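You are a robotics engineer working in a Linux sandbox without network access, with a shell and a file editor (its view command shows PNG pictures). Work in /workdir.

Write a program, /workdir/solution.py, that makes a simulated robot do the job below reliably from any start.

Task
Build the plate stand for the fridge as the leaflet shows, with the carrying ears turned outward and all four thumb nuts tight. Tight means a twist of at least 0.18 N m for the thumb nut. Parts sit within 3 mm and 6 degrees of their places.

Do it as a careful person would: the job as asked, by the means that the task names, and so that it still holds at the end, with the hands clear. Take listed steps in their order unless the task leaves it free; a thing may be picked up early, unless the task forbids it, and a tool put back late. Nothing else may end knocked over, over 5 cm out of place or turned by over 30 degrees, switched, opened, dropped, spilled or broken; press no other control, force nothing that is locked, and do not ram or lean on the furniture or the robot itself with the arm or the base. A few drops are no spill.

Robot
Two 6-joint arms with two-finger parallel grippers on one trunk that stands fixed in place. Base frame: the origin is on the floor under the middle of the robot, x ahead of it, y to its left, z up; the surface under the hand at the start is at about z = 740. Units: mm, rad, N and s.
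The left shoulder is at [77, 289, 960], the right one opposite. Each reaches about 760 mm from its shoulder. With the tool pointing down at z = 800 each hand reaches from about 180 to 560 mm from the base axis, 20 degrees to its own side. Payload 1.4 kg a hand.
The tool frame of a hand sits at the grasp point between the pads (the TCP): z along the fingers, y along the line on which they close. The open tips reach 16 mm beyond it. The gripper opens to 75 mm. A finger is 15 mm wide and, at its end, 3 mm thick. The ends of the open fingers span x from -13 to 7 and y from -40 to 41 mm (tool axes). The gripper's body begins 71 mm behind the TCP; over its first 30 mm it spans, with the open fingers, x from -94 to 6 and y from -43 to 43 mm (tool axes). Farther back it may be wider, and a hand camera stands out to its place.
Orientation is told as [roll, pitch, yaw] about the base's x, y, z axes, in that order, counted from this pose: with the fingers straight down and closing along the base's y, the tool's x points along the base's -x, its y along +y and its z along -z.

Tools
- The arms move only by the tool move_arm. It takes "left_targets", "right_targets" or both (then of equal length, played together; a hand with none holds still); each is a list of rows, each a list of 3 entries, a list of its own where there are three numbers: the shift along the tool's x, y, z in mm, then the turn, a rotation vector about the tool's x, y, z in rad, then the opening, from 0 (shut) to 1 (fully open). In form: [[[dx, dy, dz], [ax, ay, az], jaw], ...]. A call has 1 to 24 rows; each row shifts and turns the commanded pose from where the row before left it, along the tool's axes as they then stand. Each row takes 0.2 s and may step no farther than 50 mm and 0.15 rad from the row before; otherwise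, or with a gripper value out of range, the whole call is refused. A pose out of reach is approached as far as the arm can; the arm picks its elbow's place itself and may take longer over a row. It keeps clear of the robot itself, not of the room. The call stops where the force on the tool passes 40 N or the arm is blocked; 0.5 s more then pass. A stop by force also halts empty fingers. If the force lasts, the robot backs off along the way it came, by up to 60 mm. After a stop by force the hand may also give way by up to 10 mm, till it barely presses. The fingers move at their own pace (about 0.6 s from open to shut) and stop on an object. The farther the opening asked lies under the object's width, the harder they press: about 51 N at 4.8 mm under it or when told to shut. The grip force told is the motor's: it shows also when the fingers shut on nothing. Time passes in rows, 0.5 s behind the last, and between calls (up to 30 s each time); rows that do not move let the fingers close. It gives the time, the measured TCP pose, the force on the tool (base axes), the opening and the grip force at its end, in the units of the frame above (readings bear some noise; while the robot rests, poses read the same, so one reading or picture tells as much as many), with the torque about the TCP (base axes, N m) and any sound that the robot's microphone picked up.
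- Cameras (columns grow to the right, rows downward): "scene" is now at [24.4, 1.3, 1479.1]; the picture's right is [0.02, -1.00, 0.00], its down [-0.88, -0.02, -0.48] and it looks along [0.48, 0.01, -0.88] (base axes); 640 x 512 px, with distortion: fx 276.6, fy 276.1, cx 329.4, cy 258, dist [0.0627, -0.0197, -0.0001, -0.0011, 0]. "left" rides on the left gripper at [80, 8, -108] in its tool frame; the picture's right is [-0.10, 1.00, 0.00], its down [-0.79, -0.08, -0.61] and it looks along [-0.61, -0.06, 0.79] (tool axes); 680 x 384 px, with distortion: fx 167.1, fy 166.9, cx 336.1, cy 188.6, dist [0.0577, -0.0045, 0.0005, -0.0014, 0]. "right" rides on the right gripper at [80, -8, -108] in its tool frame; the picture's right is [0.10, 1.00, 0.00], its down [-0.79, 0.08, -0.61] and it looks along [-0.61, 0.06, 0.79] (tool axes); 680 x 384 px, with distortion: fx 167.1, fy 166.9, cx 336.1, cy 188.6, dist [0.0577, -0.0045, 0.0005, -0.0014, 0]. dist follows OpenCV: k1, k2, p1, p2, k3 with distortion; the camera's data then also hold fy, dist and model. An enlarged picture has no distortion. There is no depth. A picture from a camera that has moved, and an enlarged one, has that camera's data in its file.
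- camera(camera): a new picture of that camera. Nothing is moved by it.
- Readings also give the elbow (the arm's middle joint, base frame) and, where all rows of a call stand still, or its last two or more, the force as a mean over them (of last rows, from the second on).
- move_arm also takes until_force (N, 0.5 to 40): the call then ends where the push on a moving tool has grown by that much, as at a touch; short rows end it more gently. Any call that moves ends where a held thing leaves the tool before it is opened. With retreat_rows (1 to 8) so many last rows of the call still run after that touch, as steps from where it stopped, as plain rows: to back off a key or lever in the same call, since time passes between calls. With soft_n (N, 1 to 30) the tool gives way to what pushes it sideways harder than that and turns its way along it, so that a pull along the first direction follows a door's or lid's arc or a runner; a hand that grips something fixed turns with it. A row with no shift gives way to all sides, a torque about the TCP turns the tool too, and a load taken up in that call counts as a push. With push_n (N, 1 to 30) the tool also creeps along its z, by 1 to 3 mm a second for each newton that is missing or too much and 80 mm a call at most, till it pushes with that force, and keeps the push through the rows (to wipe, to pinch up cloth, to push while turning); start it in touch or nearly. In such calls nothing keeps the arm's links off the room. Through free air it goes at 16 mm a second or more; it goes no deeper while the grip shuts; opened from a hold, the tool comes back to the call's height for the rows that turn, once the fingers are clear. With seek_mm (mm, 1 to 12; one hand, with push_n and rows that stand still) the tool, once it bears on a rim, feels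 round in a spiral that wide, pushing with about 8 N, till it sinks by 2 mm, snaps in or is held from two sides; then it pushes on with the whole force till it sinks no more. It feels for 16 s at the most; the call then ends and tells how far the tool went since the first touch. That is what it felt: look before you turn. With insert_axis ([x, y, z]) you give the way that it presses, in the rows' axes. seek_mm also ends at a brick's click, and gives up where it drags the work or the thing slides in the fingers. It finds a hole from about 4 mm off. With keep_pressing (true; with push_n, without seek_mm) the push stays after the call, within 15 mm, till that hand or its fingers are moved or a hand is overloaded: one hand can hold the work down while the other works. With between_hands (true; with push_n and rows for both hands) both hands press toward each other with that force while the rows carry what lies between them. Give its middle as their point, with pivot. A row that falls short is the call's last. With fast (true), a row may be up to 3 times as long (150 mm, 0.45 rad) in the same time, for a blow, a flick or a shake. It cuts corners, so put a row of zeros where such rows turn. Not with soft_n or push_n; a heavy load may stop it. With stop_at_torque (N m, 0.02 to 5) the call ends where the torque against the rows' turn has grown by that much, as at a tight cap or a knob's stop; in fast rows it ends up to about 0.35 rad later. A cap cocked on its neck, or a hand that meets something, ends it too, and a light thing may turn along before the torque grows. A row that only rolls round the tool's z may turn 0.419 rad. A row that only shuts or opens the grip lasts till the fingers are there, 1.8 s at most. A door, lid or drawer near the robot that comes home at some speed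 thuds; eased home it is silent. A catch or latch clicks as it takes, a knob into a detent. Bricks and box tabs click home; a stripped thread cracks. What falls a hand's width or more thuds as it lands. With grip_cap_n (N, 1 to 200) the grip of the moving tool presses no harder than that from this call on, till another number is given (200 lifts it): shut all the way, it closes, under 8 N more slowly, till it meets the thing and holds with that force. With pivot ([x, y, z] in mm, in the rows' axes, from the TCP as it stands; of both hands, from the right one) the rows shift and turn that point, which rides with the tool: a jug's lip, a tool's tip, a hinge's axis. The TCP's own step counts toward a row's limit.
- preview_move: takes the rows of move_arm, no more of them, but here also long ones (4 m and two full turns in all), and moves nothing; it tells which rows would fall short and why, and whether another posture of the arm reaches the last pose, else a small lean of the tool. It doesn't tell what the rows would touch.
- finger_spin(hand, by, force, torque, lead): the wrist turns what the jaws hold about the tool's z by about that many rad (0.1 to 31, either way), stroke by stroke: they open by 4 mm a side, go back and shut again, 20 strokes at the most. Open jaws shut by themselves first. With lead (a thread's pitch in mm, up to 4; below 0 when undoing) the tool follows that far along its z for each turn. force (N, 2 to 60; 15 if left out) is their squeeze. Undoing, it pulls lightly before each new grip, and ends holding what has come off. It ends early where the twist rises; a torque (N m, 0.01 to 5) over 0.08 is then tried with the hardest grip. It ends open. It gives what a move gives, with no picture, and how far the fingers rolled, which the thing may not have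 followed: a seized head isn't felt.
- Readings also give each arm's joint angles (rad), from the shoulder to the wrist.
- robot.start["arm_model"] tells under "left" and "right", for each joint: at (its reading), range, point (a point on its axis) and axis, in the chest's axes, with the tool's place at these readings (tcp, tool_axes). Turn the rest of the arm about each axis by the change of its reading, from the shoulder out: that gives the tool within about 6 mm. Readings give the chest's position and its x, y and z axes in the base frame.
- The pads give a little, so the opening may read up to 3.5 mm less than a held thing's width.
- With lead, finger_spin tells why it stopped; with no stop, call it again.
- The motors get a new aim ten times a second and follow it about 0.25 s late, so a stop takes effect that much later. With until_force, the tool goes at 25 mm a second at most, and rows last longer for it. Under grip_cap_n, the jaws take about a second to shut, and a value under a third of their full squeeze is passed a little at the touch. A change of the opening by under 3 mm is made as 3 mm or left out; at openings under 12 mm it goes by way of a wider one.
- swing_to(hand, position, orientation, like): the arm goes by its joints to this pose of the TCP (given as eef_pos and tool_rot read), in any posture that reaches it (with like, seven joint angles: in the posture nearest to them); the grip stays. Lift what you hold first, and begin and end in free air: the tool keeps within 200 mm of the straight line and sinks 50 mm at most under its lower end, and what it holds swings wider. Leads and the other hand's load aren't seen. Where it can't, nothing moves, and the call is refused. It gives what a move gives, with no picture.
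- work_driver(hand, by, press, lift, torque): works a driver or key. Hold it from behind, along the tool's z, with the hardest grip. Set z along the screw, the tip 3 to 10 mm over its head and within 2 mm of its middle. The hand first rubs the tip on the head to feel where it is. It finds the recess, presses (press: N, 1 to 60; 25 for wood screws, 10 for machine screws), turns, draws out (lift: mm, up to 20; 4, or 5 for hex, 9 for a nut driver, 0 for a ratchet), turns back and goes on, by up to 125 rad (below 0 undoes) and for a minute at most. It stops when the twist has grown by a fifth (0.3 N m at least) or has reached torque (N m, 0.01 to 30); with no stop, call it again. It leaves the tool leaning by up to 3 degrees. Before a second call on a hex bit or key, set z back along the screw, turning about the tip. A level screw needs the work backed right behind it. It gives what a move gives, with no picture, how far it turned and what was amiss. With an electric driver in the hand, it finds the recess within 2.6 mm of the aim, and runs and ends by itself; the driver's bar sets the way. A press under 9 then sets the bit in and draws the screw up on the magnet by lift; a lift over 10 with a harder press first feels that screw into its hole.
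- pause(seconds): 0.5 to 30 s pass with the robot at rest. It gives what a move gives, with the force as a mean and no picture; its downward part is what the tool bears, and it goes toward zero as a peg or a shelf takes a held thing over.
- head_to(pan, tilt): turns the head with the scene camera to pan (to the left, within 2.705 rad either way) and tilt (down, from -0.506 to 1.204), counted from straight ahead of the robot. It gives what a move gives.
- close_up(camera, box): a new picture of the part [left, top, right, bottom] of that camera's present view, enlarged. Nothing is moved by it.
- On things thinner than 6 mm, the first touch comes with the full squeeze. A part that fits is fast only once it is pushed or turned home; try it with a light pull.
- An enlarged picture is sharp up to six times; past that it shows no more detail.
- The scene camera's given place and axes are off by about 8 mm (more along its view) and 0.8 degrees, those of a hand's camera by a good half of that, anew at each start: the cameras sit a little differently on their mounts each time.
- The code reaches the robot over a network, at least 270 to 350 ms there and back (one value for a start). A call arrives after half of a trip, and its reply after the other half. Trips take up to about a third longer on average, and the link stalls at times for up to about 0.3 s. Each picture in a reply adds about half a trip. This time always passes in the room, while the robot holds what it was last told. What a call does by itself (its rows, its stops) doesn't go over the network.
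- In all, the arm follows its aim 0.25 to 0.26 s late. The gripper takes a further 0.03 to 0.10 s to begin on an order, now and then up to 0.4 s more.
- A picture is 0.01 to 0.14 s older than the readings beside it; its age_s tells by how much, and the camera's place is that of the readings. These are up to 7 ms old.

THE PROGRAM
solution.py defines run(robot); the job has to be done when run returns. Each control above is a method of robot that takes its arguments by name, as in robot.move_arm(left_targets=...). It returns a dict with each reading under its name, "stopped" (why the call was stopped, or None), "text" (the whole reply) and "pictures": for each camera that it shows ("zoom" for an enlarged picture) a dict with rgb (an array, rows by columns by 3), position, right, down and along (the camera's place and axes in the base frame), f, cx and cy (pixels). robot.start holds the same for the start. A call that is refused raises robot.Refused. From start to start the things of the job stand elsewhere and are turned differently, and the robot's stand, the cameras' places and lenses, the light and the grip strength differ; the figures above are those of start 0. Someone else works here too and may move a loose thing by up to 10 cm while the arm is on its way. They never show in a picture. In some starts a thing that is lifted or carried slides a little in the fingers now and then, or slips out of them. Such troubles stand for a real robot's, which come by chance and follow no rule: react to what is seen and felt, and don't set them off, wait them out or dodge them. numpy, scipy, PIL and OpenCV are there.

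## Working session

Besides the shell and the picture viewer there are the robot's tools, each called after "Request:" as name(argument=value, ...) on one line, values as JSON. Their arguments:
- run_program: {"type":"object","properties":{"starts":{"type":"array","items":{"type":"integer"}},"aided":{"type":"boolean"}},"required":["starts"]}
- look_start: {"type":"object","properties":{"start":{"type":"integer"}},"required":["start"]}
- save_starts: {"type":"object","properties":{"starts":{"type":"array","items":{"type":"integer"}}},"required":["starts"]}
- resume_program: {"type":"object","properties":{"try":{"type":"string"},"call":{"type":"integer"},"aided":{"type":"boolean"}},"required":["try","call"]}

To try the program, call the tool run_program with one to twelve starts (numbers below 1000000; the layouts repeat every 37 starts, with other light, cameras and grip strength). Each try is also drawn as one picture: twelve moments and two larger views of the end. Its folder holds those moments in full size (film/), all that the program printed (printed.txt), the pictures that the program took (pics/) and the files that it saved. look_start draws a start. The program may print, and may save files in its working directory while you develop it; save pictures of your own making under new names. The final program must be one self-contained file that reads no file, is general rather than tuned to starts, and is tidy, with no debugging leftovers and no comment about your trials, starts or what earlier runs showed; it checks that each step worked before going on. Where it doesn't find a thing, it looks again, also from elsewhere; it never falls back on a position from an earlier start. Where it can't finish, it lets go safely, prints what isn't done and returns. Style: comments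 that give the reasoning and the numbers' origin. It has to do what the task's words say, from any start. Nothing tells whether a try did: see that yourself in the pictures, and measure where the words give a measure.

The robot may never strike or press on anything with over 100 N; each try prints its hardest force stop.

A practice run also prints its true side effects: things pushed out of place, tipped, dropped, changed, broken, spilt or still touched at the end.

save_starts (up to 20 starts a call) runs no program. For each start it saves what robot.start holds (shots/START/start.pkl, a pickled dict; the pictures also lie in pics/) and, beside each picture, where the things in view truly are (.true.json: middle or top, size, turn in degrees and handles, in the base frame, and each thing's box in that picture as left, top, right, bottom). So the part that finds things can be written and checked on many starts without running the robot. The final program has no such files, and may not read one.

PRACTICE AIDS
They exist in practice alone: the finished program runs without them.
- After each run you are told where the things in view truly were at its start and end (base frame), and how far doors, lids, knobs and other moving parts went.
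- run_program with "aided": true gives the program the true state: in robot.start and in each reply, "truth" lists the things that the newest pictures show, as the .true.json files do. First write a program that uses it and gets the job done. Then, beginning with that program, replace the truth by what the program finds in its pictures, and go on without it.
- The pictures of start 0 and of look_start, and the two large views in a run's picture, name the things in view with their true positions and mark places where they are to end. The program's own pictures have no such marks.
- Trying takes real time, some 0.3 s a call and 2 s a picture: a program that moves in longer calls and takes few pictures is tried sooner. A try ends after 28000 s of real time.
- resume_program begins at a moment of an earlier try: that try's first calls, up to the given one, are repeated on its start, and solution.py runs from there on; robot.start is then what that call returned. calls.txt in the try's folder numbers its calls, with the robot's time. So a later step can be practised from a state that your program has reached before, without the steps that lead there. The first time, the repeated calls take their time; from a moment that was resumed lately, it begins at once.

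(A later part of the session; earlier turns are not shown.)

```bash
cd /workdir && cat p/30_vision.py p/50_calibration.py
```

```text
# ------------------------------------------------------------------------------------ vision

def log_colours(rgb):
    """Per pixel: log red/green, log green/blue, log brightness. Light only shifts these."""
    L = np.log(cv2.GaussianBlur(rgb.astype(np.float32), (0, 0), 1.0) + 4)
    return np.dstack([L[..., 0] - L[..., 1], L[..., 1] - L[..., 2], L.mean(2)])


def table_colour(rgb):
    """The colour of the table, the largest orange thing in view; it serves as white balance."""
    F = log_colours(rgb)
    return np.median(F[(F[..., 0] > 0.12) & (F[..., 1] > 0.18)], axis=0)


def ramp(value, zero, one):
    return np.clip((value - zero) / (one - zero), 0, 1).astype(np.float32)


def frame_of(picture):
    u, _, v = np.linalg.svd(np.column_stack([picture[k] for k in ("right", "down", "along")]))
    T = shift(*picture["position"])
    T[:3, :3] = u @ v
    return T


def mosaic(tiles):
    """One picture from enlarged ones of the same camera, all of the same scale, left to right."""
    corners = np.round([(tiles[0]["cx"] - t["cx"], tiles[0]["cy"] - t["cy"]) for t in tiles])
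    whole = dict(tiles[0], rgb=np.zeros((len(tiles[0]["rgb"]), int(corners[-1, 0]) + tiles[-1]["rgb"].shape[1], 3), np.uint8))
    for tile, (x, _) in zip(tiles, corners):
        k = whole["f"] / tile["f"]
        M = np.array([[k, 0, whole["cx"] - k * tile["cx"]], [0, k, whole["cy"] - k * tile["cy"]]])
        moved = cv2.warpAffine(tile["rgb"], M, whole["rgb"].shape[1::-1], flags=cv2.INTER_CUBIC, borderMode=cv2.BORDER_REPLICATE)
        whole["rgb"][:, int(x) + 8 * (x > 0):] = moved[:, int(x) + 8 * (x > 0):]
    return whole


class Fit:
    """A fitted pose X, the share of its outline that lies on edges, and what the picture says
    about it: `info` is the inverse covariance of a small twist of `frame`."""

    def __init__(self, X, pixels=np.empty((0, 2)), on_edge=np.empty(0), info=None, frame=None):
        self.X, self.pixels, self.on_edge, self.info, self.frame = X, pixels, on_edge, info, frame
        self.count, self.good, self.colour = len(pixels), on_edge.sum() / max(len(pixels), 1), 0.0

    @property
    def explained(self):
        """The length of outline on edges less that off them, in cells of 8 pixels, so that no edge counts twice."""
        on, off = (len(np.unique(self.pixels[which] // 8, axis=0)) for which in (self.on_edge > 0.3, self.on_edge <= 0.3))
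        return on - off


class View:
    """An undistorted picture with the camera's pose, and all that is measured in it."""

    # Brightness and two colour differences: pine on the table differs in colour only.
    MIX = np.array([[0.33, 0.34, 0.33], [1.6, -1.6, 0], [0.6, 0.6, -1.2]], np.float32)

    def __init__(self, picture, camera, white, screens=()):
        self.rgb, self.camera, self.screens = picture["rgb"], camera, list(screens)
        self.f, self.c = picture["f"], np.array([picture["cx"], picture["cy"]])
        self.size = np.array(self.rgb.shape[1::-1])
        # The root evens out edge strength between light and dark things.
        soft = cv2.GaussianBlur(self.rgb.astype(np.float32), (0, 0), 0.8)
        self.image = 20 * np.sqrt(soft + 8) @ self.MIX.T
        self.slopes = [cv2.Sobel(self.image, -1, d, 1 - d, scale=1 / 8) for d in (1, 0)]
        self.noise = max(1.0, np.median(norm(np.dstack(self.slopes)[::4, ::4], axis=2)))
        self.free = np.ones(self.rgb.shape[:2], np.float32)
        for body, X in self.screens:
            self.free[self.silhouette(body, X, 2)] = 0
        self.colours = self.classify(white)
        self.strength = None

    def classify(self, white):
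        """How much each pixel looks like each material (0 to 1). The limits lie half way
        between the materials' measured colours, counted from that of the table."""
        red, yellow, light = np.moveaxis(log_colours(self.rgb) - white, 2, 0)
        wood = ramp(red, -0.14, -0.08) * ramp(yellow, -0.18, -0.10) * ramp(red, 0.2, 0.12)
        if wood.mean() > 0.05:
            light = light - np.clip(np.median(light[wood > 0.5]), -0.3, 0.3)
        green = ramp(red, -0.40, -0.52)
        grey = ramp(yellow, -0.12, -0.20) * (1 - green)
        maps = dict(wood=wood, green=green, grey=grey, pine=wood * ramp(yellow, 0.03, 0.10),
                    steel=grey * ramp(cv2.GaussianBlur(red + yellow, (0, 0), 1.5), -0.625, -0.585),
                    white=grey * ramp(light, -0.12, 0.15), black=ramp(light, -0.7, -1.0) * (1 - green))
        return {name: m * self.free for name, m in maps.items()}

    def move(self, change):
        """Takes the camera, and the hand that it rides on, to be elsewhere."""
        self.camera, self.screens = change @ self.camera, [(body, change @ X) for body, X in self.screens]

    def pixels(self, points):
        local = put(inv(self.camera), points)
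        return self.c + self.f * local[..., :2] / np.maximum(local[..., 2:], 1.0)

    def ground(self, pixels, height):
        """Where the rays through the pixels meet the level plane at that height."""
        rays = np.insert((np.asarray(pixels) - self.c) / self.f, 2, 1, axis=-1) @ self.camera[:3, :3].T
        return self.camera[:3, 3] + rays * (height - self.camera[2, 3]) / np.minimum(rays[..., 2:], -1e-3)

    def scale(self, point):
        """Pixels per mm at a point."""
        return self.f / max(put(inv(self.camera), point)[2], 20.0)

    def inside(self, pixels, rim=4):
        return ((pixels >= rim) & (pixels < self.size - 1 - rim)).all(-1)

    def read(self, image, pixels):
        u = np.clip(np.round(pixels), 0, self.size - 1).astype(int)
        return image[u[..., 1], u[..., 0]]

    def silhouette(self, body, X, grow=0):
        mask = np.zeros(self.rgb.shape[:2], np.uint8)
        for solid in body:
            u = np.clip(self.pixels(put(X, solid.corners)), -5000, 5000)
            if body is RING.body:
                for rim in np.split(u, 2):
                    cv2.polylines(mask, [np.int32(rim)], True, 1, 1 + int(16 * self.scale(X[:3, 3])))
            else:
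                cv2.fillConvexPoly(mask, cv2.convexHull(np.int32(np.round(u))), 1)
        return cv2.dilate(mask, np.ones((2 * grow + 1,) * 2)) > 0

    def hidden(self, points, things, grow):
        out = np.zeros(len(points), bool)
        for body, X in things:
            back = inv(X)
            eye, local = put(back, self.camera[:3, 3]), put(back, points)
            for solid in body:
                out |= solid.hides(eye, local, grow)
        return out

    def overlapping(self, things, point, radius):
        """The things that come within `radius` mm of the line of sight to a point."""
        eye = self.camera[:3, 3]
        return [(body, X) for body, X in things
                if any((norm(np.cross(put(X, s.corners.mean(0)) - eye, unit(point - eye)))
                        < radius + norm(np.ptp(s.corners, axis=0)) / 2) for s in body)]

    def outline(self, things, others=(), gap=5):
        """Visible edge points of things [(body, pose)], `gap` pixels apart: where they are, their
        pixels, and the edge's normals in the picture."""
        points, tangents = [], []
        for body, X in things:
            eye = put(inv(X), self.camera[:3, 3])
            step = gap / self.scale(put(X, body[0].corners.mean(0)))
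            P, T = map(np.vstack, zip(*[e for solid in body for e in solid.edges(eye, step)]))
            points.append(put(X, P))
            tangents.append(T @ X[:3, :3].T)
        P, T = np.vstack(points), np.vstack(tangents)
        keep = self.inside(self.pixels(P))
        P, T = P[keep], T[keep]
        keep = ~self.hidden(P, things, -0.15) & ~self.hidden(P, [*self.screens, *others], 0.8)
        P, T = P[keep], T[keep]
        u = self.pixels(P)
        t = self.pixels(P + 0.01 * T) - u
        return P, u, t[:, ::-1] * [1, -1] / (norm(t, axis=1, keepdims=True) + 1e-12)

    def seek(self, u, n, width):
        """The offset along each normal to the likeliest edge, and a weight for it."""
        steps = np.arange(-width - 2, width + 3)
        profile = 0
        for aside in (-2, 0, 2):
            grid = np.float32(u[:, None] + steps[:, None] * n[:, None] + aside * (n[:, ::-1] * [1, -1])[:, None])
            profile = profile + cv2.remap(self.image, grid, None, cv2.INTER_LINEAR, borderMode=cv2.BORDER_REPLICATE)
        slope = norm(profile[:, 2:] - profile[:, :-2], axis=2) / 6
        mid, steps = slope[:, 1:-1], steps[2:-2]
        peak = (mid >= slope[:, :-2]) & (mid > slope[:, 2:])
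        j = (np.sqrt(mid) * peak * np.exp(-0.5 * (steps / (0.8 * width)) ** 2)).argmax(1)
        i = np.arange(len(u))
        a, b, c = slope[i, j], slope[i, j + 1], slope[i, j + 2]
        offset = steps[j] + peak[i, j] * 0.5 * (a - c) / np.minimum(a - 2 * b + c, -1e-6)
        return offset, peak[i, j] * ramp(b / self.noise, 0.7, 3)

    def fit(self, parts, X, sigma, prior=None, axes=np.eye(4), others=(), widths=(6, 4, 3, 2, 2)):
        """Moves X till the outline of the rigid group `parts` [(body, pose in X)] lies on edges.

        `sigma` is how far it is expected from `prior`: three shifts and three turns along `axes`.
        """
        prior = X if prior is None else prior
        frame = axes.copy()
        frame[:3, 3] = put(prior @ parts[0][1], parts[0][0][0].corners.mean(0))
        stiff = np.diag(1 / np.square(sigma))
        for width in widths:
            P, u, n = self.outline([(body, X @ Y) for body, Y in parts], others)
            if len(P) < 12:
                return Fit(X)
            offset, weight = self.seek(u, n, width)
            Q = put(inv(self.camera), P)
            pull = self.f / Q[:, 2:] * np.column_stack([n, -(n * Q[:, :2] / Q[:, 2:]).sum(1)])
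            pull = pull @ self.camera[:3, :3].T @ frame[:3, :3]
            J = np.hstack([pull, np.cross(put(inv(frame), P), pull)])
            gone, x = untwist(inv(frame) @ X @ inv(prior) @ frame), np.zeros(6)
            for noise in np.array([0.6, 0.45, 0.3]) * width:
                w = weight / (1 + ((offset - J @ x) / noise) ** 2) ** 2 / max(noise, 1) ** 2
                info = J.T @ (J * w[:, None])
                x = np.linalg.solve(info + stiff, J.T @ (w * offset) - stiff @ gone)
            X = frame @ twist(x) @ inv(frame) @ X
        near = max(0.8, 0.3 * self.scale(frame[:3, 3]))  # bevels move an edge by some 0.3 mm
        return Fit(X, u, (abs(offset - J @ x) < near) * ramp(weight, 0.15, 0.55), info, frame)

    def paint(self, things, others=()):
        """Pixels that the things' spots fall on, by colour."""
        solids = [([solid], X) for body, X in things for solid in body]
        out = {}
        for i, ((solid,), X) in enumerate(solids):
            if solid.colour:
                P = put(X, solid.spots[::1 + len(solid.spots) // 40])
                rest = [s for j, s in enumerate(solids) if j != i and s[0][0].colour != solid.colour]
                u = self.pixels(P[~self.hidden(P, [*rest, *self.screens, *others], 1.5)])
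                out.setdefault(solid.colour, []).extend(u[self.inside(u)])
        return {colour: np.array(u) for colour, u in out.items() if u}

    def coloured(self, things, others=()):
        """The share of the things' area that has the right colour, by the worst of their colours."""
        shares = [self.read(self.colours[c], u).mean() for c, u in self.paint(things, others).items() if len(u) > 2]
        return min(shares, default=0.0)

    def slide(self, things, reach, seed=None):
        """The shift in pixels, up to `reach`, at which outline and colours match best, and how well.

        With a seed, only shifts count at which the things cover that pixel.
        """
        if self.strength is None:
            gx, gy = (cv2.GaussianBlur(g, (0, 0), 0.8) for g in self.slopes)
            M = np.array([norm(gx * np.cos(a) + gy * np.sin(a), axis=2) for a in around(16)[:8]])
            M = np.sqrt(np.minimum(M / 10, 1)) * self.free
            self.strength = [cv2.GaussianBlur(np.float32(m), (0, 0), 1.0) for m in (M - 0.7 * M.mean(0)).clip(0) * 2]

        def mean_crop(images, pixels):
            total = np.zeros((2 * reach + 1,) * 2, np.float32)
            for image, (x, y) in zip(images, (np.round(pixels).astype(int) - reach).tolist()):
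                crop = image[max(y, 0):y + 2 * reach + 1, max(x, 0):x + 2 * reach + 1]
                total[max(-y, 0):max(-y, 0) + crop.shape[0], max(-x, 0):max(-x, 0) + crop.shape[1]] += crop
            return total / len(pixels)

        _, u, n = self.outline(things, gap=7)
        if len(u) < 12:
            return 0.0, np.zeros(2)
        bins = np.round(np.arctan2(n[:, 1], n[:, 0]) * 8 / np.pi).astype(int) % 8
        score = mean_crop([self.strength[k] for k in bins], u)
        if seed is not None:
            score += cv2.fillConvexPoly(np.zeros_like(score), cv2.convexHull(np.int32(np.round(seed - u)) + reach), 1) - 1
        paint = self.paint(things)
        for colour, u in paint.items():
            score += 0.5 / len(paint) * mean_crop(itertools.repeat(self.colours[colour]), u)
        y, x = np.unravel_index(score.argmax(), score.shape)
        return score[y, x], np.array([x, y]) - reach

    def match(self, kind, guesses, reach, sigma, others=(), extra=(), seed=None):
        """The best fit of a resting part, from guesses that may be `reach` mm off sideways."""
        parts = [(kind.body, np.eye(4)), *extra]
        others = self.overlapping(others, kind.centre(guesses[0]), kind.size + reach)
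        tried = []
        for X in guesses:
            centre = kind.centre(X)
            score, step = self.slide([(body, X @ Y) for body, Y in parts], int(min(reach * self.scale(centre), 150)), seed)
            tried.append((score, shift(*(self.ground(self.pixels(centre) + step, centre[2]) - centre)) @ X))
        # The larger the thing, the farther its ends lie off when its middle is right.
        widths = [w for w in (12, 10, 8, 6) if w < 0.13 * kind.size * self.scale(centre)] + [4, 3, 2, 2]
        fits = [self.fit(parts, X, sigma, others=others, widths=widths) for _, X in sorted(tried, key=lambda t: -t[0])[:4]]
        for fit in fits:
            fit.colour = self.coloured([(body, fit.X @ Y) for body, Y in parts], others)
        return max(fits, key=lambda fit: fit.good + 0.5 * fit.colour)


# ------------------------------------------------------------------------------- calibration

class Calibration:
    """A Kalman filter for what the readings get wrong, and for where the stand is.

    The world is the frame in which the table is level at TABLE. Each picture of the stand ties
    one camera to it; the fingertips tie a hand's camera to its tool.
    """

    ARM = {"left": 0, "right": 18}  # each has 6 numbers for its foot, its joints and its camera's mount
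    SCENE, STAND = slice(36, 42), slice(42, 45)
    # Spreads: as given for the cameras; the wrist's last joints are off by the most, 2 to 6 degrees.
    SPREAD = 2 * ([4] * 3 + [0.003] * 3 + [0.012, 0.012, 0.012, 0.03, 0.05, 0.05] + [4] * 3 + [0.008] * 3) \
        + [8] * 3 + [0.014] * 3 + [0] * 3
    PLAY = 0.002  # of a joint, unseen by its motor (rad)

    def __init__(self, mounts, head):
        self.mounts, self.head = mounts, head
        self.x, self.P = np.zeros(45), np.diag(np.square(self.SPREAD))

    def part(self, side, k, x=None):
        start = self.ARM[side] + 6 * k
        return (self.x if x is None else x)[start:start + 6]

    def foot(self, side, x=None):
        shoulder = shift(60, 300 * SIDES[side], 960)
        return shoulder @ twist(self.part(side, 0, x)) @ inv(shoulder)

    def tool(self, side, q, x=None):
        return self.foot(side, x) @ forward(SIDES[side], q + self.part(side, 1, x))

    def camera(self, name, q=None, x=None):
        if name == "scene":
            return self.head @ twist((self.x if x is None else x)[self.SCENE])
        return self.tool(name, q, x) @ self.mounts[name] @ twist(self.part(name, 2, x))

    def stand(self, x=None):
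        x, y, yaw = (self.x if x is None else x)[self.STAND]
        return shift(x, y, TABLE) @ turn(2, yaw)

    def move_stand(self, X, mm=200.0):
        """The stand is now thought to be at X, give or take so many mm."""
        self.x[self.STAND] = X[0, 3], X[1, 3], yaw_of(X)
        self.P[self.STAND, self.STAND] += np.diag(np.square([mm, mm, mm / 130]))

    def update(self, residual, noise, side=None):
        """Moves the estimate so that residual(x) gets small, unless that is unlikely (over 6 sigma)."""
        x = self.x
        for _ in range(2):
            r = residual(x)
            J = np.column_stack([(residual(x + 1e-5 * e) - r) / 1e-5 for e in np.eye(len(x))])
            joints = self.part(side, 1, J.T).T * self.PLAY if side else np.zeros((len(r), 1))
            S = J @ self.P @ J.T + noise + joints @ joints.T
            gain, miss = self.P @ J.T @ np.linalg.inv(S), r + J @ (self.x - x)
            x = self.x - gain @ miss
        if miss @ np.linalg.solve(S, miss) > 36:
            return False
        self.x, self.P = x, self.P - gain @ S @ gain.T
        return True

    def saw_stand(self, name, q, camera, fit):
        """Takes in a fit of the stand that was made with the camera thought to be at `camera`."""
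        def residual(x):
            return untwist(inv(fit.frame) @ camera @ inv(self.camera(name, q, x)) @ self.stand(x) @ inv(fit.X) @ fit.frame)

        # Neighbouring edge points share their errors, so a fit is worth about a fifth of what it claims.
        noise = np.linalg.inv(0.2 * fit.info + np.diag([1e-4] * 3 + [1] * 3)) + np.diag(np.square([0.3] * 3 + [0.001] * 3))
        if name == "scene":
            return self.update(residual, noise)
        start = self.ARM[name] + 6
        self.P[start:start + 6, start:start + 6] += np.eye(6) * 0.0005 ** 2  # the errors drift with the posture
        return self.update(residual, noise, name)

    def saw_fingertips(self, side, pictures, opening):
        """Finds the two open fingertips in pictures of the same box. They are dark in all of them."""
        view = View(pictures[0], self.mounts[side] @ twist(self.part(side, 2)), np.zeros(3))
        light = cv2.GaussianBlur(np.max([p["rgb"].mean(2) / p["rgb"].mean() for p in pictures], axis=0), (0, 0), 0.7)
        grid = np.dstack(np.meshgrid(*map(np.arange, view.size)))
        for y in (1, -1):
            tip = np.array([5.2, y * (opening / 2 + 1), 14.7])  # the rounded corner that the camera sees
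            apex, root = view.pixels([tip, (-6, y * (opening / 2 + 4), -20)])
            window = norm(grid - apex, axis=2) < 12 * view.scale(tip)
            dark = window & (light < np.mean(np.percentile(light[window], [8, 70])))
            _, labels, stats, _ = cv2.connectedComponentsWithStats(np.uint8(dark))
            finger = grid[labels == 1 + stats[1:, 4].argmax()]
            ahead = finger @ unit(apex - root)
            seen = (finger[ahead > ahead.max() - 1.5].mean(0) + unit(apex - root) - view.c) / view.f

            def residual(x):
                local = put(inv(self.mounts[side] @ twist(self.part(side, 2, x))), tip)
                return local[:2] / local[2] - seen

            self.update(residual, np.eye(2) * 0.003 ** 2)


def find_stand_again(view, seated, X, others=()):
    """The stand near pose X, where either the camera is turned from where it is read, or the stand has been shifted."""
    group = [(STAND.body, np.eye(4)), *seated]
    eye, middle = view.camera, put(X, (0, 0, BOARD_TOP))

    def refined(start, widths, sigma=(30, 30, 20, 0.06, 0.06, 0.1)):
        return view.fit(group, start, sigma, others=others, widths=(*widths, 6, 4, 3, 2, 2))

    def with_camera_turned(roll):
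        rolled = eye @ turn(2, roll) @ inv(eye)
        score, step = view.slide([(body, rolled @ X @ Y) for body, Y in group], int(min(0.16 * view.f, 150)))
        was, now = (unit(np.r_[view.pixels(put(rolled, middle)) + s - view.c, view.f]) for s in (0, step))
        return score, eye @ twist(np.r_[0, 0, 0, np.cross(was, now)]) @ inv(eye) @ rolled @ X

    fit = refined(X, (10,), (8, 8, 8, 0.03, 0.03, 0.03))
    if fit.good < SEEN:
        starts = [start for _, start in sorted(map(with_camera_turned, np.arange(-0.12, 0.13, 0.03)), key=lambda t: -t[0])[:3]]
        starts.append(view.match(STAND, [X @ turn(2, yaw) for yaw in (0, 0.05, -0.05, 0.1, -0.1)], 60, LEVEL, others, seated).X)
        fit = max([fit] + [refined(start, widths) for start in starts for widths in ((8,), (16, 12, 10, 8))], key=lambda f: f.good)
    return fit
```

```bash
cd /workdir && cat p/40_survey.py; cat devrun.py; cat L.sh; cat t_flow.py
```

```text
# ------------------------------------------------------------------------------------ survey

MAT = 8.0  # thickness of the kit's mats, and again the height of the rails on them
CARD, LEAN = 330.0, 0.15  # the leaflet's height at most, and how much it leans back at least
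LEVEL = (20, 20, 10, 0.03, 0.03, 0.1)  # how far off the stand may seem to a camera that is a little off


def lying(kind, height, rocking):
    """How far a resting part may be from its guess: `height` mm up or down, its ends `rocking` mm more."""
    return 15, 15, height, rocking / kind.size, rocking / kind.size, 0.1


class Part:
    def __init__(self, kind, X, good=1.0):
        self.kind, self.X, self.good = kind, X, good
        self.close = False  # whether X comes from a hand's camera
        self.failed = []  # where the tool was in grips that came to nothing

    @property
    def centre(self):
        return self.kind.centre(self.X)

    @property
    def thing(self):
        return self.kind.body, self.X

    def is_near(self, other):
        return self.kind is other.kind and norm(self.centre - other.centre) < 17


def morph(layer, operation, rows, columns):
    return cv2.morphologyEx(layer, operation, np.ones((rows, columns)))


def blobs(layer, rows, columns, least):
    """The groups of more than `least` cells, largest first, where gaps of so many cells don't part a group."""
    _, labels, stats, _ = cv2.connectedComponentsWithStats(morph(layer, cv2.MORPH_CLOSE, rows, columns))
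    return [cv2.findNonZero(layer * (labels == k)) for k in 1 + np.argsort(-stats[1:, 4]) if stats[k, 4] > least]


class Chart:
    """The table from above in 5 mm cells: its extent, the mats on it, and where the leaflet stands."""

    def __init__(self, view, things):
        self.x, self.y = np.arange(150, 900, 5.0), np.arange(-800, 850, 5.0)
        grid = np.dstack(np.meshgrid(self.x, self.y, indexing="ij"))
        bare = np.uint8(~np.any([view.silhouette(body, X) for body, X in things], axis=0))

        def layer(image, height):
            u = view.pixels(np.insert(grid, 2, height, axis=2))
            return np.uint8(view.read(image, u) * view.inside(u) > 0.5)

        wood = morph(layer(view.colours["wood"], TABLE), cv2.MORPH_OPEN, 3, 3)
        self.sides = self.y[wood.sum(0) > 25][[0, -1]]
        self.table = np.uint8(np.outer((self.x >= self.x[wood.sum(1) > 40][0]) & (self.x < 800),
                                       (self.y >= self.sides[0]) & (self.y <= self.sides[1])))
        inner = morph(self.table, cv2.MORPH_ERODE, 1, 9)
        # The leaflet is the one large white thing; the near edge of its outline is where it stands.
        white = layer(view.colours["white"] * bare, TABLE) & inner & (self.x > 500)[:, None]
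        self.leaflet = None
        for cells in blobs(morph(white, cv2.MORPH_OPEN, 2, 7), 5, 15, 400)[:1]:
            card = cv2.fillConvexPoly(np.zeros_like(white), cv2.convexHull(cells), 1)
            near = np.where(card.any(0), self.x[card.argmax(0)], np.inf)
            foot = np.flatnonzero(near < np.median(near[np.isfinite(near)]) + 45)
            line = cv2.fitLine(np.float32(np.column_stack([self.y[foot], near[foot]])), cv2.DIST_FAIR, 3, 0.01, 0.01)[:, 0]
            self.leaflet = np.array([(line[3] + (y - line[2]) * line[1] / line[0], y) for y in self.y[foot[[0, -1]]]])
            self.table &= 1 - morph(card, cv2.MORPH_DILATE, 3, 7)
        # The mats are the large blue-grey rectangles; parts on them cut them into strips.
        grey = layer(view.colours["grey"] * bare, TABLE + MAT) & self.table & inner
        self.mats = np.zeros_like(grey)
        for cells in blobs(morph(grey, cv2.MORPH_OPEN, 2, 7), 19, 7, 500):
            cv2.fillConvexPoly(self.mats, np.int32(np.round(cv2.boxPoints(cv2.minAreaRect(cells)))), 1)
        # Edges on the mats that are none of the things are rails and pegs.
        edges = np.float32(morph(bare, cv2.MORPH_ERODE, 9, 9) & (norm(np.dstack(view.slopes), axis=2) > 3 * view.noise))
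        self.clutter = layer(2.5 * cv2.GaussianBlur(edges, (0, 0), 2), TABLE + 2 * MAT) & morph(self.mats, cv2.MORPH_ERODE, 5, 5)

    def read(self, layer, points):
        i, j = (np.round((points[..., k] - axis[0]) / 5).astype(int) for k, axis in enumerate((self.x, self.y)))
        return (layer[i.clip(0, len(self.x) - 1), j.clip(0, len(self.y) - 1)] > 0) & (i >= 0)

    def height(self, points):
        return TABLE + MAT * self.read(self.mats, points)


def floor_under(chart, kind, X, stand):
    """The height on which a part's lowest point probably lies."""
    x, y, _ = put(inv(stand), kind.centre(X))
    if abs(x) < 135 and abs(y) < 75:
        return TABLE + (BOSS_TOP if np.hypot(x, y) < 50 else BOARD_TOP)
    core = balls(kind.body, X)
    on_mat = chart.read(chart.mats, core[core[:, 2] - core[:, 3] < kind.bottom(X) + 5]).mean()
    # Bars and ears are laid out on rails, though an ear may have slipped off them.
    return TABLE + ramp(on_mat, 0.1, 0.6) * MAT * {BAR: 2, EAR: 1.6}.get(kind, 1)


def seed_map(view, colour, scale):
    """High where a part of that colour may be."""
    if colour != "steel":
        return view.colours[colour].copy()
    # A steel nut differs little from the mat, but it has edges that run every way.
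    gx, gy = ((g / view.noise).clip(-5, 5) for g in view.slopes)
    xx, xy, yy = (cv2.GaussianBlur((a * b).sum(2), (0, 0), 8 * scale) for a, b in ((gx, gx), (gx, gy), (gy, gy)))
    weaker = (xx + yy) / 2 - np.hypot((xx - yy) / 2, xy)
    steel = morph(view.colours["steel"], cv2.MORPH_OPEN, int(9 * scale), int(9 * scale))
    return ramp(np.sqrt(weaker.clip(0)), 1.0, 2.2) * cv2.GaussianBlur(steel, (0, 0), 5 * scale)


def merit(view, kind, fit):
    """How surely a fit is a real part (0 to 1)."""
    # From close by the outline says nearly all; and in the hand's shadow, white takes on the table's colour.
    benefit = 0.8 * ramp(view.scale(fit.X[:3, 3]), 1.8, 3)
    # An outline that is mostly hidden fits anywhere.
    share = fit.count / max(1, len(view.outline([(kind.body, fit.X)])[0]))
    good = fit.good * max(benefit, ramp(fit.colour, 0.4, 0.8)) * ramp(share, 0.1, 0.6)
    if kind is NUT and good:
        # Gloss on the table and light from pine on the mat look like steel too, but they go on beyond the outline.
        pixel = view.scale(fit.X[:3, 3])
        round_it = view.silhouette(kind.body, fit.X, int(7 * pixel)) & ~view.silhouette(kind.body, fit.X, int(3 * pixel))
        good = min(1.0, 1.15 * good) * ramp(view.colours["steel"][round_it].mean(), 0.55, 0.2)
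    return float(good)


# The order of the search, the usual ways to lie first: the colour that gives a part away, over
# what radius it is averaged (mm), its least peak, and the kinds with the rests that may show so.
SEEDS = (("green", 4, 0.5, ((RING, slice(None)), (BAR, slice(30)), (EAR, slice(36)), (EAR, slice(36, None)))),
         ("black", 5, 0.6, ((LONG, slice(1)), (LONG, slice(1, None)))),
         ("white", 4, 0.5, ((SHORT, slice(1)), (SHORT, slice(1, None)))),
         ("pine", 7, 0.3, ((BAR, slice(30, 60)), (BAR, slice(60, None)))),
         ("steel", 2, 0.3, ((NUT, slice(2)), (NUT, slice(2, None)))))
SURE, SEEN, LIKELY = 0.72, 0.62, 0.5  # shares of an outline that lie on edges


def search(view, chart, stand, known, wanted):
    """The loose parts in a view, other than the things already known; `wanted` counts them by kind."""
    open_ = chart.read(chart.table, view.ground(np.dstack(np.meshgrid(*map(np.arange, view.size))), TABLE))
    scale = view.scale(view.ground(view.size / 2, TABLE))
    margin, known, found = 1 + int(2 * scale), list(known), []
    # A part that has slipped may lie on the board, so of the stand only boss and rods are left out.
    for body, X in known:
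        open_ &= ~view.silhouette(body[1:] if body is STAND.body else body, X, margin)
    board = view.silhouette(STAND.body[:1], stand, margin)

    def lacking(kind):
        return sum(p.kind is kind and p.good > SURE for p in found) < wanted.get(kind, 0)

    for colour, radius, least, kinds in SEEDS:
        rest = seed_map(view, colour, scale) * (open_ & ~(board & (colour == "pine")))
        for _ in range(16):
            _, height, _, seed = cv2.minMaxLoc(cv2.GaussianBlur(rest, (0, 0), radius * scale))
            if height < least or not any(lacking(kind) for kind, _ in kinds):
                break
            best = None
            for kind, which in kinds:
                if lacking(kind) and (best is None or best.good < SURE):
                    guesses = [kind.resting(R, np.zeros(2), TABLE + (BOARD_TOP if board[seed[::-1]] else 6)) for R in kind.rests[which]]
                    guesses = [shift(*view.ground(seed, kind.centre(X)[2])[:2]) @ X for X in guesses]
                    fit = view.match(kind, guesses, 55 if colour == "green" and kind is BAR else kind.size,
                                     lying(kind, kind.size / 16, 2.5), known, seed=seed)
                    good = merit(view, kind, fit)
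                    if view.silhouette(kind.body, fit.X, margin)[seed[::-1]] and good > (best.good if best else LIKELY):
                        best = Part(kind, fit.X, good)
            if best:
                covered = view.silhouette(*best.thing, margin)
                open_ &= ~covered
                rest[covered] = 0
                # One view can't tell near from high: slide it along the ray onto what it lies on.
                lift = floor_under(chart, best.kind, best.X, stand) - best.kind.bottom(best.X)
                best.X = shift(*(view.ground(view.pixels(best.centre), best.centre[2] + lift) - best.centre)) @ best.X
                best.X = view.fit([(best.kind.body, np.eye(4))], best.X, lying(best.kind, 2, 4),
                                  others=view.overlapping(known, best.centre, best.kind.size), widths=(3, 2, 2)).X
                found.append(best)
                known.append(best.thing)
            cv2.circle(rest, seed, int(max(16, 4 * radius) * scale), 0, -1)
    found.sort(key=lambda p: -p.good)
    return [p for kind, count in wanted.items() for p in [p for p in found if p.kind is kind][:count]]


def find_again(view, part, others, thorough):
    """A part close to where it was seen, and how surely. If thorough, it may also lie in another way."""
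    kind, options = part.kind, [[part.X]]
    if thorough:
        options.append([kind.resting(R, part.centre, kind.bottom(part.X)) for R in kind.rests])
    best = part.X, 0.0
    for guesses in options:
        fit = view.match(kind, guesses, 16, lying(kind, 5, 4), others)
        best = max(best, (fit.X, merit(view, kind, fit)), key=lambda b: b[1])
        if best[1] > 0.8:
            break
    return best


def find_held(view, kind, tool, hold):
    """A part in the fingers. The pads leave it free to slide along them and to swivel about the closing line."""
    X, pads = tool @ inv(hold), tool @ shift(z=TIP - 7)
    sigma, scale = np.array([4, 0.7, 3, 0.015, 0.06, 0.015]), view.scale(pads[:3, 3])
    starts = [X]
    for pitch in (0, 0.07, -0.07, 0.2, -0.2):
        start = pads @ turn(1, pitch) @ inv(pads) @ X
        step = view.slide([(kind.body, start)], int(9 * scale))[1]
        starts.append(shift(*view.camera[:3, :2] @ step / scale) @ start)

    def worth(fit):
        # Seen end on, a sleeve's top alone fits at many tilts; but mostly a part stays as it was taken.
        moved = untwist(inv(pads) @ fit.X @ inv(X) @ pads)
        return fit.explained - 5 * np.log1p(np.square(moved / (5, 1, 5, 0.015, 0.015, 0.015))).sum()

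    return max((view.fit([(kind.body, np.eye(4))], start, sigma, X, tool, widths=(12, 9, 6, 4, 3, 2, 2)) for start in starts), key=worth)


def find_stand(view, seated):
    """The stand, with the parts that are in it, anywhere in a view."""
    scale = view.scale(view.ground(view.size / 2, TABLE))
    peaks = cv2.GaussianBlur(view.colours["pine"], (0, 0), 50 * scale)
    best = None
    for _ in range(3):
        seed = cv2.minMaxLoc(peaks)[3]
        guesses = [shift(*view.ground(seed, TABLE + BOARD_TOP)[:2], TABLE) @ R for R in STAND.rests]
        if seated:
            guesses += [X @ turn(2, np.pi) for X in guesses]
        fit = view.match(STAND, guesses, 110, LEVEL, extra=seated)
        fit = view.fit([(STAND.body, np.eye(4)), *seated], fit.X, LEVEL, widths=(12, 10, 8, 6, 4, 3, 2, 2))
        if best is None or fit.good > best.good:
            best = fit
        if best.good > SURE:
            break
        cv2.circle(peaks, seed, int(120 * scale), 0, -1)
    return best




# ======================= development wrapper
import os, pickle, time, traceback, glob
np.set_printoptions(precision=2, suppress=True, linewidth=200)
LOG = open("log.txt", "a", buffering=1)
FRAMES = open("frames.pkl", "ab")
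os.makedirs("ov", exist_ok=True); os.makedirs("st", exist_ok=True)
DEV = dict(calls=0, pics=0, view=None, t=0, truth=[], depth=0, fits=[])
def log(*a): print(f"[{DEV['calls']} t{DEV['t']:.0f}]" + " " * DEV["depth"], *a, file=LOG)
class Spy:
    def __init__(s, r): s.r = r; s.start = r.start; s.Refused = r.Refused
    def __getattr__(s, n):
        def f(**k):
            DEV["calls"] += 1
            try: r = getattr(s.r, n)(**k)
            except s.Refused as e: log("REFUSED", n, e); raise
            DEV["t"] = r.get("time", DEV["t"])
            if r.get("truth"): DEV["truth"] = r["truth"]
            if n == "close_up": DEV["pics"] += 1
            if r.get("stopped") or n in ("finger_spin",) or "sound" in r or "seek_mm" in k: log("TEXT", n, re.sub(r"(left|right)_(joint|elbow|tool_rot).*\n|chest.*\n|head pan.*", "", r["text"]).replace("\n", " | ")[:900])
            return r
        return f
_vi = View.__init__
def _view_init(s, *a, **k): _vi(s, *a, **k); DEV["view"] = s; DEV["fits"] = []
View.__init__ = _view_init
_vf = View.fit
def _view_fit(s, *a, **k): f = _vf(s, *a, **k); DEV["fits"].append(f.good); return f
View.fit = _view_fit
def overlay(name, things, others=(), **more):
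    v = DEV["view"]; bodies = {id(k.body): k.name for k in [STAND, *KIT]}
    pickle.dump(dict(name=name, call=DEV["calls"], pic=DEV["pics"], camera=v.camera, screens=[X for _, X in v.screens], truth=DEV["truth"], things=[(bodies[id(b)], X) for b, X in things], **more), FRAMES); FRAMES.flush()
    v = DEV["view"]; im = v.rgb[..., ::-1].copy()
    for t in things:
        for u in v.outline([t], [o for o in [*things, *others] if o is not t], gap=4)[1]: cv2.circle(im, tuple(np.round(u).astype(int)), 0, (0, 0, 255), -1)
    cv2.imwrite(f"ov/{DEV['calls']:04d}_{name}.jpg", im, [1, 92])
TN = {"base": "plate stand base", "ring": "plate ring", "bar": "plate bar", "ear": "carrying ear"}
def vs_truth(kind, X):
    c = put(X, (0, 0, 96)) if kind is STAND else kind.centre(X)
    T = [t for t in DEV["truth"] if t["name"] == TN.get(kind.name, kind.name)]
    if not T: return ""
    t = min(T, key=lambda t: norm(c - t["centre"]))
    return f"err {c - t['centre']} tilt {t.get('tilt')} dyaw {(np.degrees(yaw_of(X)) - t['yaw'] + 45) % 90 - 45:.1f}"
def true_miss(kind, stand, X):
    """estimated minus true place of a part relative to the stand"""
    out = []
    for name, c in ((TN.get(kind.name, kind.name), kind.centre(stand @ X)), (TN["base"], put(stand, (0, 0, 96)))):
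        T = [t for t in DEV["truth"] if t["name"] == name]
        if not T: return ""
        t = min(T, key=lambda t: norm(c - t["centre"])); out.append((c - t["centre"], t))
    return f"BIAS {stand[:3, :3].T @ (out[0][0] - out[1][0])} truetilt {out[0][1].get('tilt')}"
def wrap(cls, name, after=None, before=None):
    f = getattr(cls, name)
    def g(s, *a, **k):
        if before: before(s, *a, **k)
        DEV["depth"] += 1
        try: r = f(s, *a, **k)
        except Trouble as e:
            if not hasattr(e, "told"):
                e.told = 1; log("TROUBLE in", name, e, np.array(DEV["fits"][-6:]))
                if name.startswith("see"): overlay("bad_" + name, [])
            raise
        finally: DEV["depth"] -= 1
        if after:
            try: after(s, r, *a, **k)
            except Exception: log("devfail", traceback.format_exc())
        return r
    setattr(cls, name, g)
def x6(T): x = untwist(T); return np.r_[x[:3], np.degrees(x[3:])]
def force(arm): return np.array(arm.rig.state[arm.side + "_contact_force"])
def a_stand(s, r, arm, view=None, also=()):
    log("stand", arm.side, np.array(DEV["fits"][-3:]), "local", x6(inv(s.cal.stand()) @ r), vs_truth(STAND, r))
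    overlay("stand", [(b, r @ Y) for b, Y in s.group] + s.in_hand(arm))
    if arm.part:
        X = inv(r) @ arm.pose @ inv(arm.hold); h = put(X, arm.part.kind.holes)
        rods = np.array(RODS + [(0, 0)]); log("  holes off", np.array([p[:2] - rods[norm(rods - p[:2], axis=1).argmin()] for p in h]).ravel(), "z", h[:, 2], "tilt %.1f" % np.degrees(min(tilt_of(X), np.pi - tilt_of(X))), true_miss(arm.part.kind, r, X))
wrap(Job, "see_stand", a_stand)
def a_hold(s, r, arm):
    log("hold", arm.side, "%.1f good %.2f n %d" % (arm.opening, r.good, r.count), "vs grip", x6(inv(arm.grip.held) @ arm.hold), vs_truth(arm.part.kind, arm.pose @ inv(arm.hold))); overlay("hold", s.in_hand(arm), tool=arm.pose, prior=DEV["prior"], opening=arm.opening)
wrap(Job, "see_hold", a_hold, lambda s, arm: DEV.update(prior=arm.hold))
def b_part(s, arm, part): DEV["was"] = part.centre
def a_part(s, r, arm, part):
    log("part", part.kind.name, part.centre, "moved", part.centre - DEV["was"], "tilt %.0f" % np.degrees(tilt_of(part.X)), "%.2f" % max(DEV["fits"][-4:]), vs_truth(part.kind, part.X)); overlay("part", s.loose())
wrap(Job, "see_part", a_part, b_part)
def a_survey(s, r, *a):
    log("survey", s.cal.stand()[:2, 3], "%.0f" % np.degrees(yaw_of(s.cal.stand())), vs_truth(STAND, s.cal.stand()), [(p.kind.name[:2], *map(int, p.centre), int(np.degrees(tilt_of(p.X))), round(p.good, 2)) for p in s.parts]); overlay("survey", s.stand_things() + s.loose())
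wrap(Job, "survey", a_survey)
def a_closer(s, r, target): log("CLOSER", target, [(p.kind.name[:2], *map(int, p.centre), int(np.degrees(tilt_of(p.X))), round(p.good, 2)) for p in s.parts if p.close]); overlay("closer", s.stand_things() + s.loose())
wrap(Job, "look_closer", a_closer)
def a_feel(s, r, arm, X, radius): log("feel", radius, "off", (put(arm.pose @ inv(arm.hold), arm.part.kind.holes) - put(X, arm.part.kind.holes)).ravel(), "F", force(arm))
wrap(Job, "feel_down", a_feel)
def a_seated(s, r, arm, kind, Y): log("SEATED", kind.name, r, vs_truth(kind, s.cal.stand() @ Y)); overlay("seated", s.stand_things())
wrap(Job, "check_seated", a_seated)
wrap(Job, "straight", lambda s, r, arm, T, *a, **k: log("straight", T[:3, 3], "off", (arm.pose - T)[:3, 3], "%.1f deg" % np.degrees(angle_between(T, arm.pose)), "F", force(arm)))
wrap(Job, "travel", lambda s, r, arm, T, *a, **k: log("travel", arm.side, T[:3, 3], "off", (arm.pose - T)[:3, 3]))
wrap(Job, "calibrate", lambda s, r, arm: log("cal", arm.side, (s.cal.x[Calibration.ARM[arm.side]:][:18].reshape(3, 6) * [1, 1, 1, 57, 57, 57]).ravel()))
for n in ("carry_stand", "seat", "put_down", "set_aside", "screw", "let_go", "recover", "hunt", "hand_over"):
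    if hasattr(Job, n): wrap(Job, n, None, lambda s, *a, n=n, **k: log(n.upper()))
wrap(Job, "pick", lambda s, r, arm, *a: log("picked pitch %.0f" % np.degrees(tilt_of(arm.hold @ DOWN))), lambda s, arm, part, *a: log("PICK", arm.side, part.kind.name, part.centre))
KINDS = {k.name: k for k in [STAND, *KIT]}
class P(pickle.Pickler):
    def persistent_id(s, o):
        if isinstance(o, Kind): return o.name
        if isinstance(o, Spy): return "robot"
        if isinstance(o, type) and o.__name__ in globals() and o.__module__ == Job.__module__: return "class " + o.__name__
def save_state(s, *a, **k):
    log("STATE saved; cpu %.0f" % time.process_time()); P(open(f"st/{DEV['calls']}.pkl", "wb")).dump(s)
wrap(Job, "advance", None, save_state)
RESUME = None
def run(robot):
    spy = Spy(robot)
    try:
        if RESUME:
            class U(pickle.Unpickler):
                def persistent_load(s, i): return spy if i == "robot" else globals()[i[6:]] if i.startswith("class ") else KINDS[i]
            job = U(open(RESUME, "rb")).load(); DEV["calls"] = int(os.path.basename(RESUME)[:-4]); job.assemble()
        else:
            Job(spy).build()
    except Exception:
        log(traceback.format_exc()); print(traceback.format_exc()[-600:])
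    log("END cpu %.0f" % time.process_time(), DEV["pics"], "pics")
#!/bin/sh
# compact log: L.sh run_dir [pattern]
grep -E "${2:-PICK|part |hold |feel|holes off|SEATED|TROUBLE|TEXT|REFUSED|RECOVER|PUT_DOWN|SET_ASIDE|HUNT|HAND_OVER|END}" runs/$1/log.txt | sed -E 's/np.float(32|64)//g; s/array//g; s/ +/ /g; s/\[ /[/g' | cut -c1-${W:-190}
# the planner alone, with an ideal robot and ideal eyes
exec(open('/workdir/t_plan.py').read().split("if __name__")[0])
class IdealRig(Rig):
    def __init__(s):
        st=pickle.load(open('shots/0/start.pkl','rb')); s.state=dict(st); s.lenses=st['pictures']; s.rows=0
        s.cal=Calibration({side: inv(read_pose(st, side)) @ frame_of(st['pictures'][side]) for side in SIDES}, None)
        s.arms=[Arm(s,side) for side in SIDES]
    def setq(s,arm,q):
        T=forward(arm.sign,q); s.state[arm.side+'_eef_pos']=T[:3,3]; s.state[arm.side+'_tool_rot']=Rotation.from_matrix((T@DOWN)[:3,:3]).as_euler('xyz'); s.state[arm.side+'_joint angles']=np.insert(q,2,0); arm.aim=q
    def follow(s,paths,free=0):
        for arm,p in paths.items():
            assert np.isfinite(p).all(); s.setq(arm,p[-1]); s.rows+=len(p)+5
    def get_in_step(s,arm): pass
    def set_jaws(s,o):
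        for arm,v in o.items(): arm.jaw=v; s.state[arm.side+'_opening']=max(v,8)
    def call(s,*a,**k): return {'text':'twist'}
class IdealJob(Job):
    def __init__(s,n):
        s.rig=IdealRig(); s.cal,s.arms=s.rig.cal,s.rig.arms; B,s.parts,s.chart=load(n); s.cal.move_stand(B); s.seated=[]; s.ghosts=[]; s.searched=[]; s.txt=''
    def survey(s):
        for a in s.arms: s.park(a)
    def see_stand(s,arm,view=None): return s.cal.stand()
    def check_seated(s,arm,kind,Y): s.seated.append((kind,Y))
    def look_closer(s,t): s.txt+=' look'
    def hunt(s): return False
    def see_part(s,*a): pass
    def see_hold(s,*a): pass
    def check_hold(s,*a): pass
    def calibrate(s,arm): s.txt+=' vp%d'%len(viewpoints(s.room(),arm,put(s.cal.stand(),(0,0,80)),340)[0])
    def pick(s,arm,part,onward):
        X=part.X; super().pick(arm,part,onward); s.txt+=' %s%s%d'%(part.kind.name[:2],arm.side[0].upper(),np.degrees(tilt_of(arm.hold@DOWN)))+('l' if angle_between(arm.grip.pose,arm.grip.held)>.01 else '')+('x%d'%put(arm.hold,(0,0,9))[0] if part.kind is BAR else '')
    def put_down(s,*a): super().put_down(*a); s.txt+='>(%d,%d,%d)'%tuple(s.parts[-1].X[:3,3])
    def seat(s,arm,plan): super().seat(arm,plan); s.txt+='v%d'%plan['drop'] if plan['drop'] else ''
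for n in map(int,sys.argv[1:]):
    j=IdealJob(n); t0=time.time(); j.begin()
    for a in j.arms: j.calibrate(a)
    for kind,places in STEPS:
        places=list(places)
        for _ in range(12):
            places=j.open_places(kind,places)
            if not places: break
            try: j.advance(kind,places)
            except Trouble as t:
                j.txt+=f' !!{t} {[(p.centre.round(),int(np.degrees(tilt_of(p.X)))) for p in j.parts if p.kind is kind]}'.replace('array',''); j.seated+=[(kind,Y) for Y in places]; j.parts=[p for p in j.parts if p.kind is not kind or kind is BAR]
                for a in j.arms: a.part=None; a.jaw=30; j.rig.setq(a,a.solve(park_pose(a)))
                break
    print(n,'t%d rows%d'%(time.time()-t0,j.rig.rows),j.txt,flush=True)
```

```bash
cd /workdir && grep -H "END" runs/012_*/log.txt; ls runs/012_start0; ls runs/012_start0/pics | wc -l; tail -5 runs/012_start0/calls.txt; cat sv.sh; cat t_plan.py | head -30; df -h /workdir | tail -1
```

```text
runs/012_start0/log.txt:[203 t481] END cpu 198 97 pics
runs/012_start10/log.txt:[141 t329] END cpu 113 66 pics
runs/012_start3/log.txt:[243 t471] END cpu 166 111 pics
runs/012_start5/log.txt:[173 t376] END cpu 168 79 pics
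calls.txt
film
film.png
log.txt
ov
pics
printed.txt
solution.py
st
200
199 526.3 s close_up
200 526.8 s close_up
201 538.7 s close_up
202 539.2 s close_up
203 539.8 s close_up
export OMP_NUM_THREADS=1; (python3 t_survey.py $(seq 0 9) > tmp/a.txt 2>&1 & python3 t_survey.py $(seq 10 19) > tmp/b.txt 2>&1; wait); cat tmp/a.txt tmp/b.txt | sed 's/np.float64//g'
exec(open('/workdir/dev.py').read())
K={k.name:k for k in KIT}
class FakeRig:
    def __init__(s):
        st=pickle.load(open('shots/0/start.pkl','rb')); s.state=dict(st)
        s.cal=Calibration({side: inv(read_pose(st, side)) @ frame_of(st['pictures'][side]) for side in SIDES}, None)
        s.arms=[Arm(s,side) for side in SIDES]
def load(s):
    B,parts,ch=pickle.load(open(f'tmp/sv{s}.pkl','rb')); chart=Chart.__new__(Chart); chart.__dict__.update(ch)
    return B,[Part(K[n],X,g) for n,X,g in parts],chart
if __name__=='__main__':
  rig=FakeRig(); arms=rig.arms
  for s in map(int,sys.argv[1:]):
    B,parts,chart=load(s); t0=time.time(); txt=f'{s} far {farthest_rod(B):.0f}'
    for stage in range(3):
        if farthest_rod(B)<NUT_REACH: break
        for n,(goal,blk) in zip(range(25),stand_goals(chart,parts,B)):
            plan=carry_plan(chart,[p.thing for p in parts if p not in blk],[(STAND.body,np.eye(4))],arms,B,goal)
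            if plan: break
        else: txt+=' NO PLAN'; break
        txt+=f' -> #{n} {goal[:2,3]} yaw {np.degrees(yaw_of(goal))%180:.0f} turn {np.degrees(yaw_of(inv(B)@goal)):.0f} far {farthest_rod(goal):.0f} lift {plan[0]} blk {[p.kind.name for p in blk]} pitch {[int(np.degrees(tilt_of(p[0]@DOWN))) for p in plan[1].values()]}'
        B=goal; parts=[p for p in parts if p not in blk]
    print(txt,'t %.1f'%(time.time()-t0),flush=True)
    pickle.dump(B,open(f'tmp/goal{s}.pkl','wb'))
/dev/vda        252G  2.6G   79G   4% /
```

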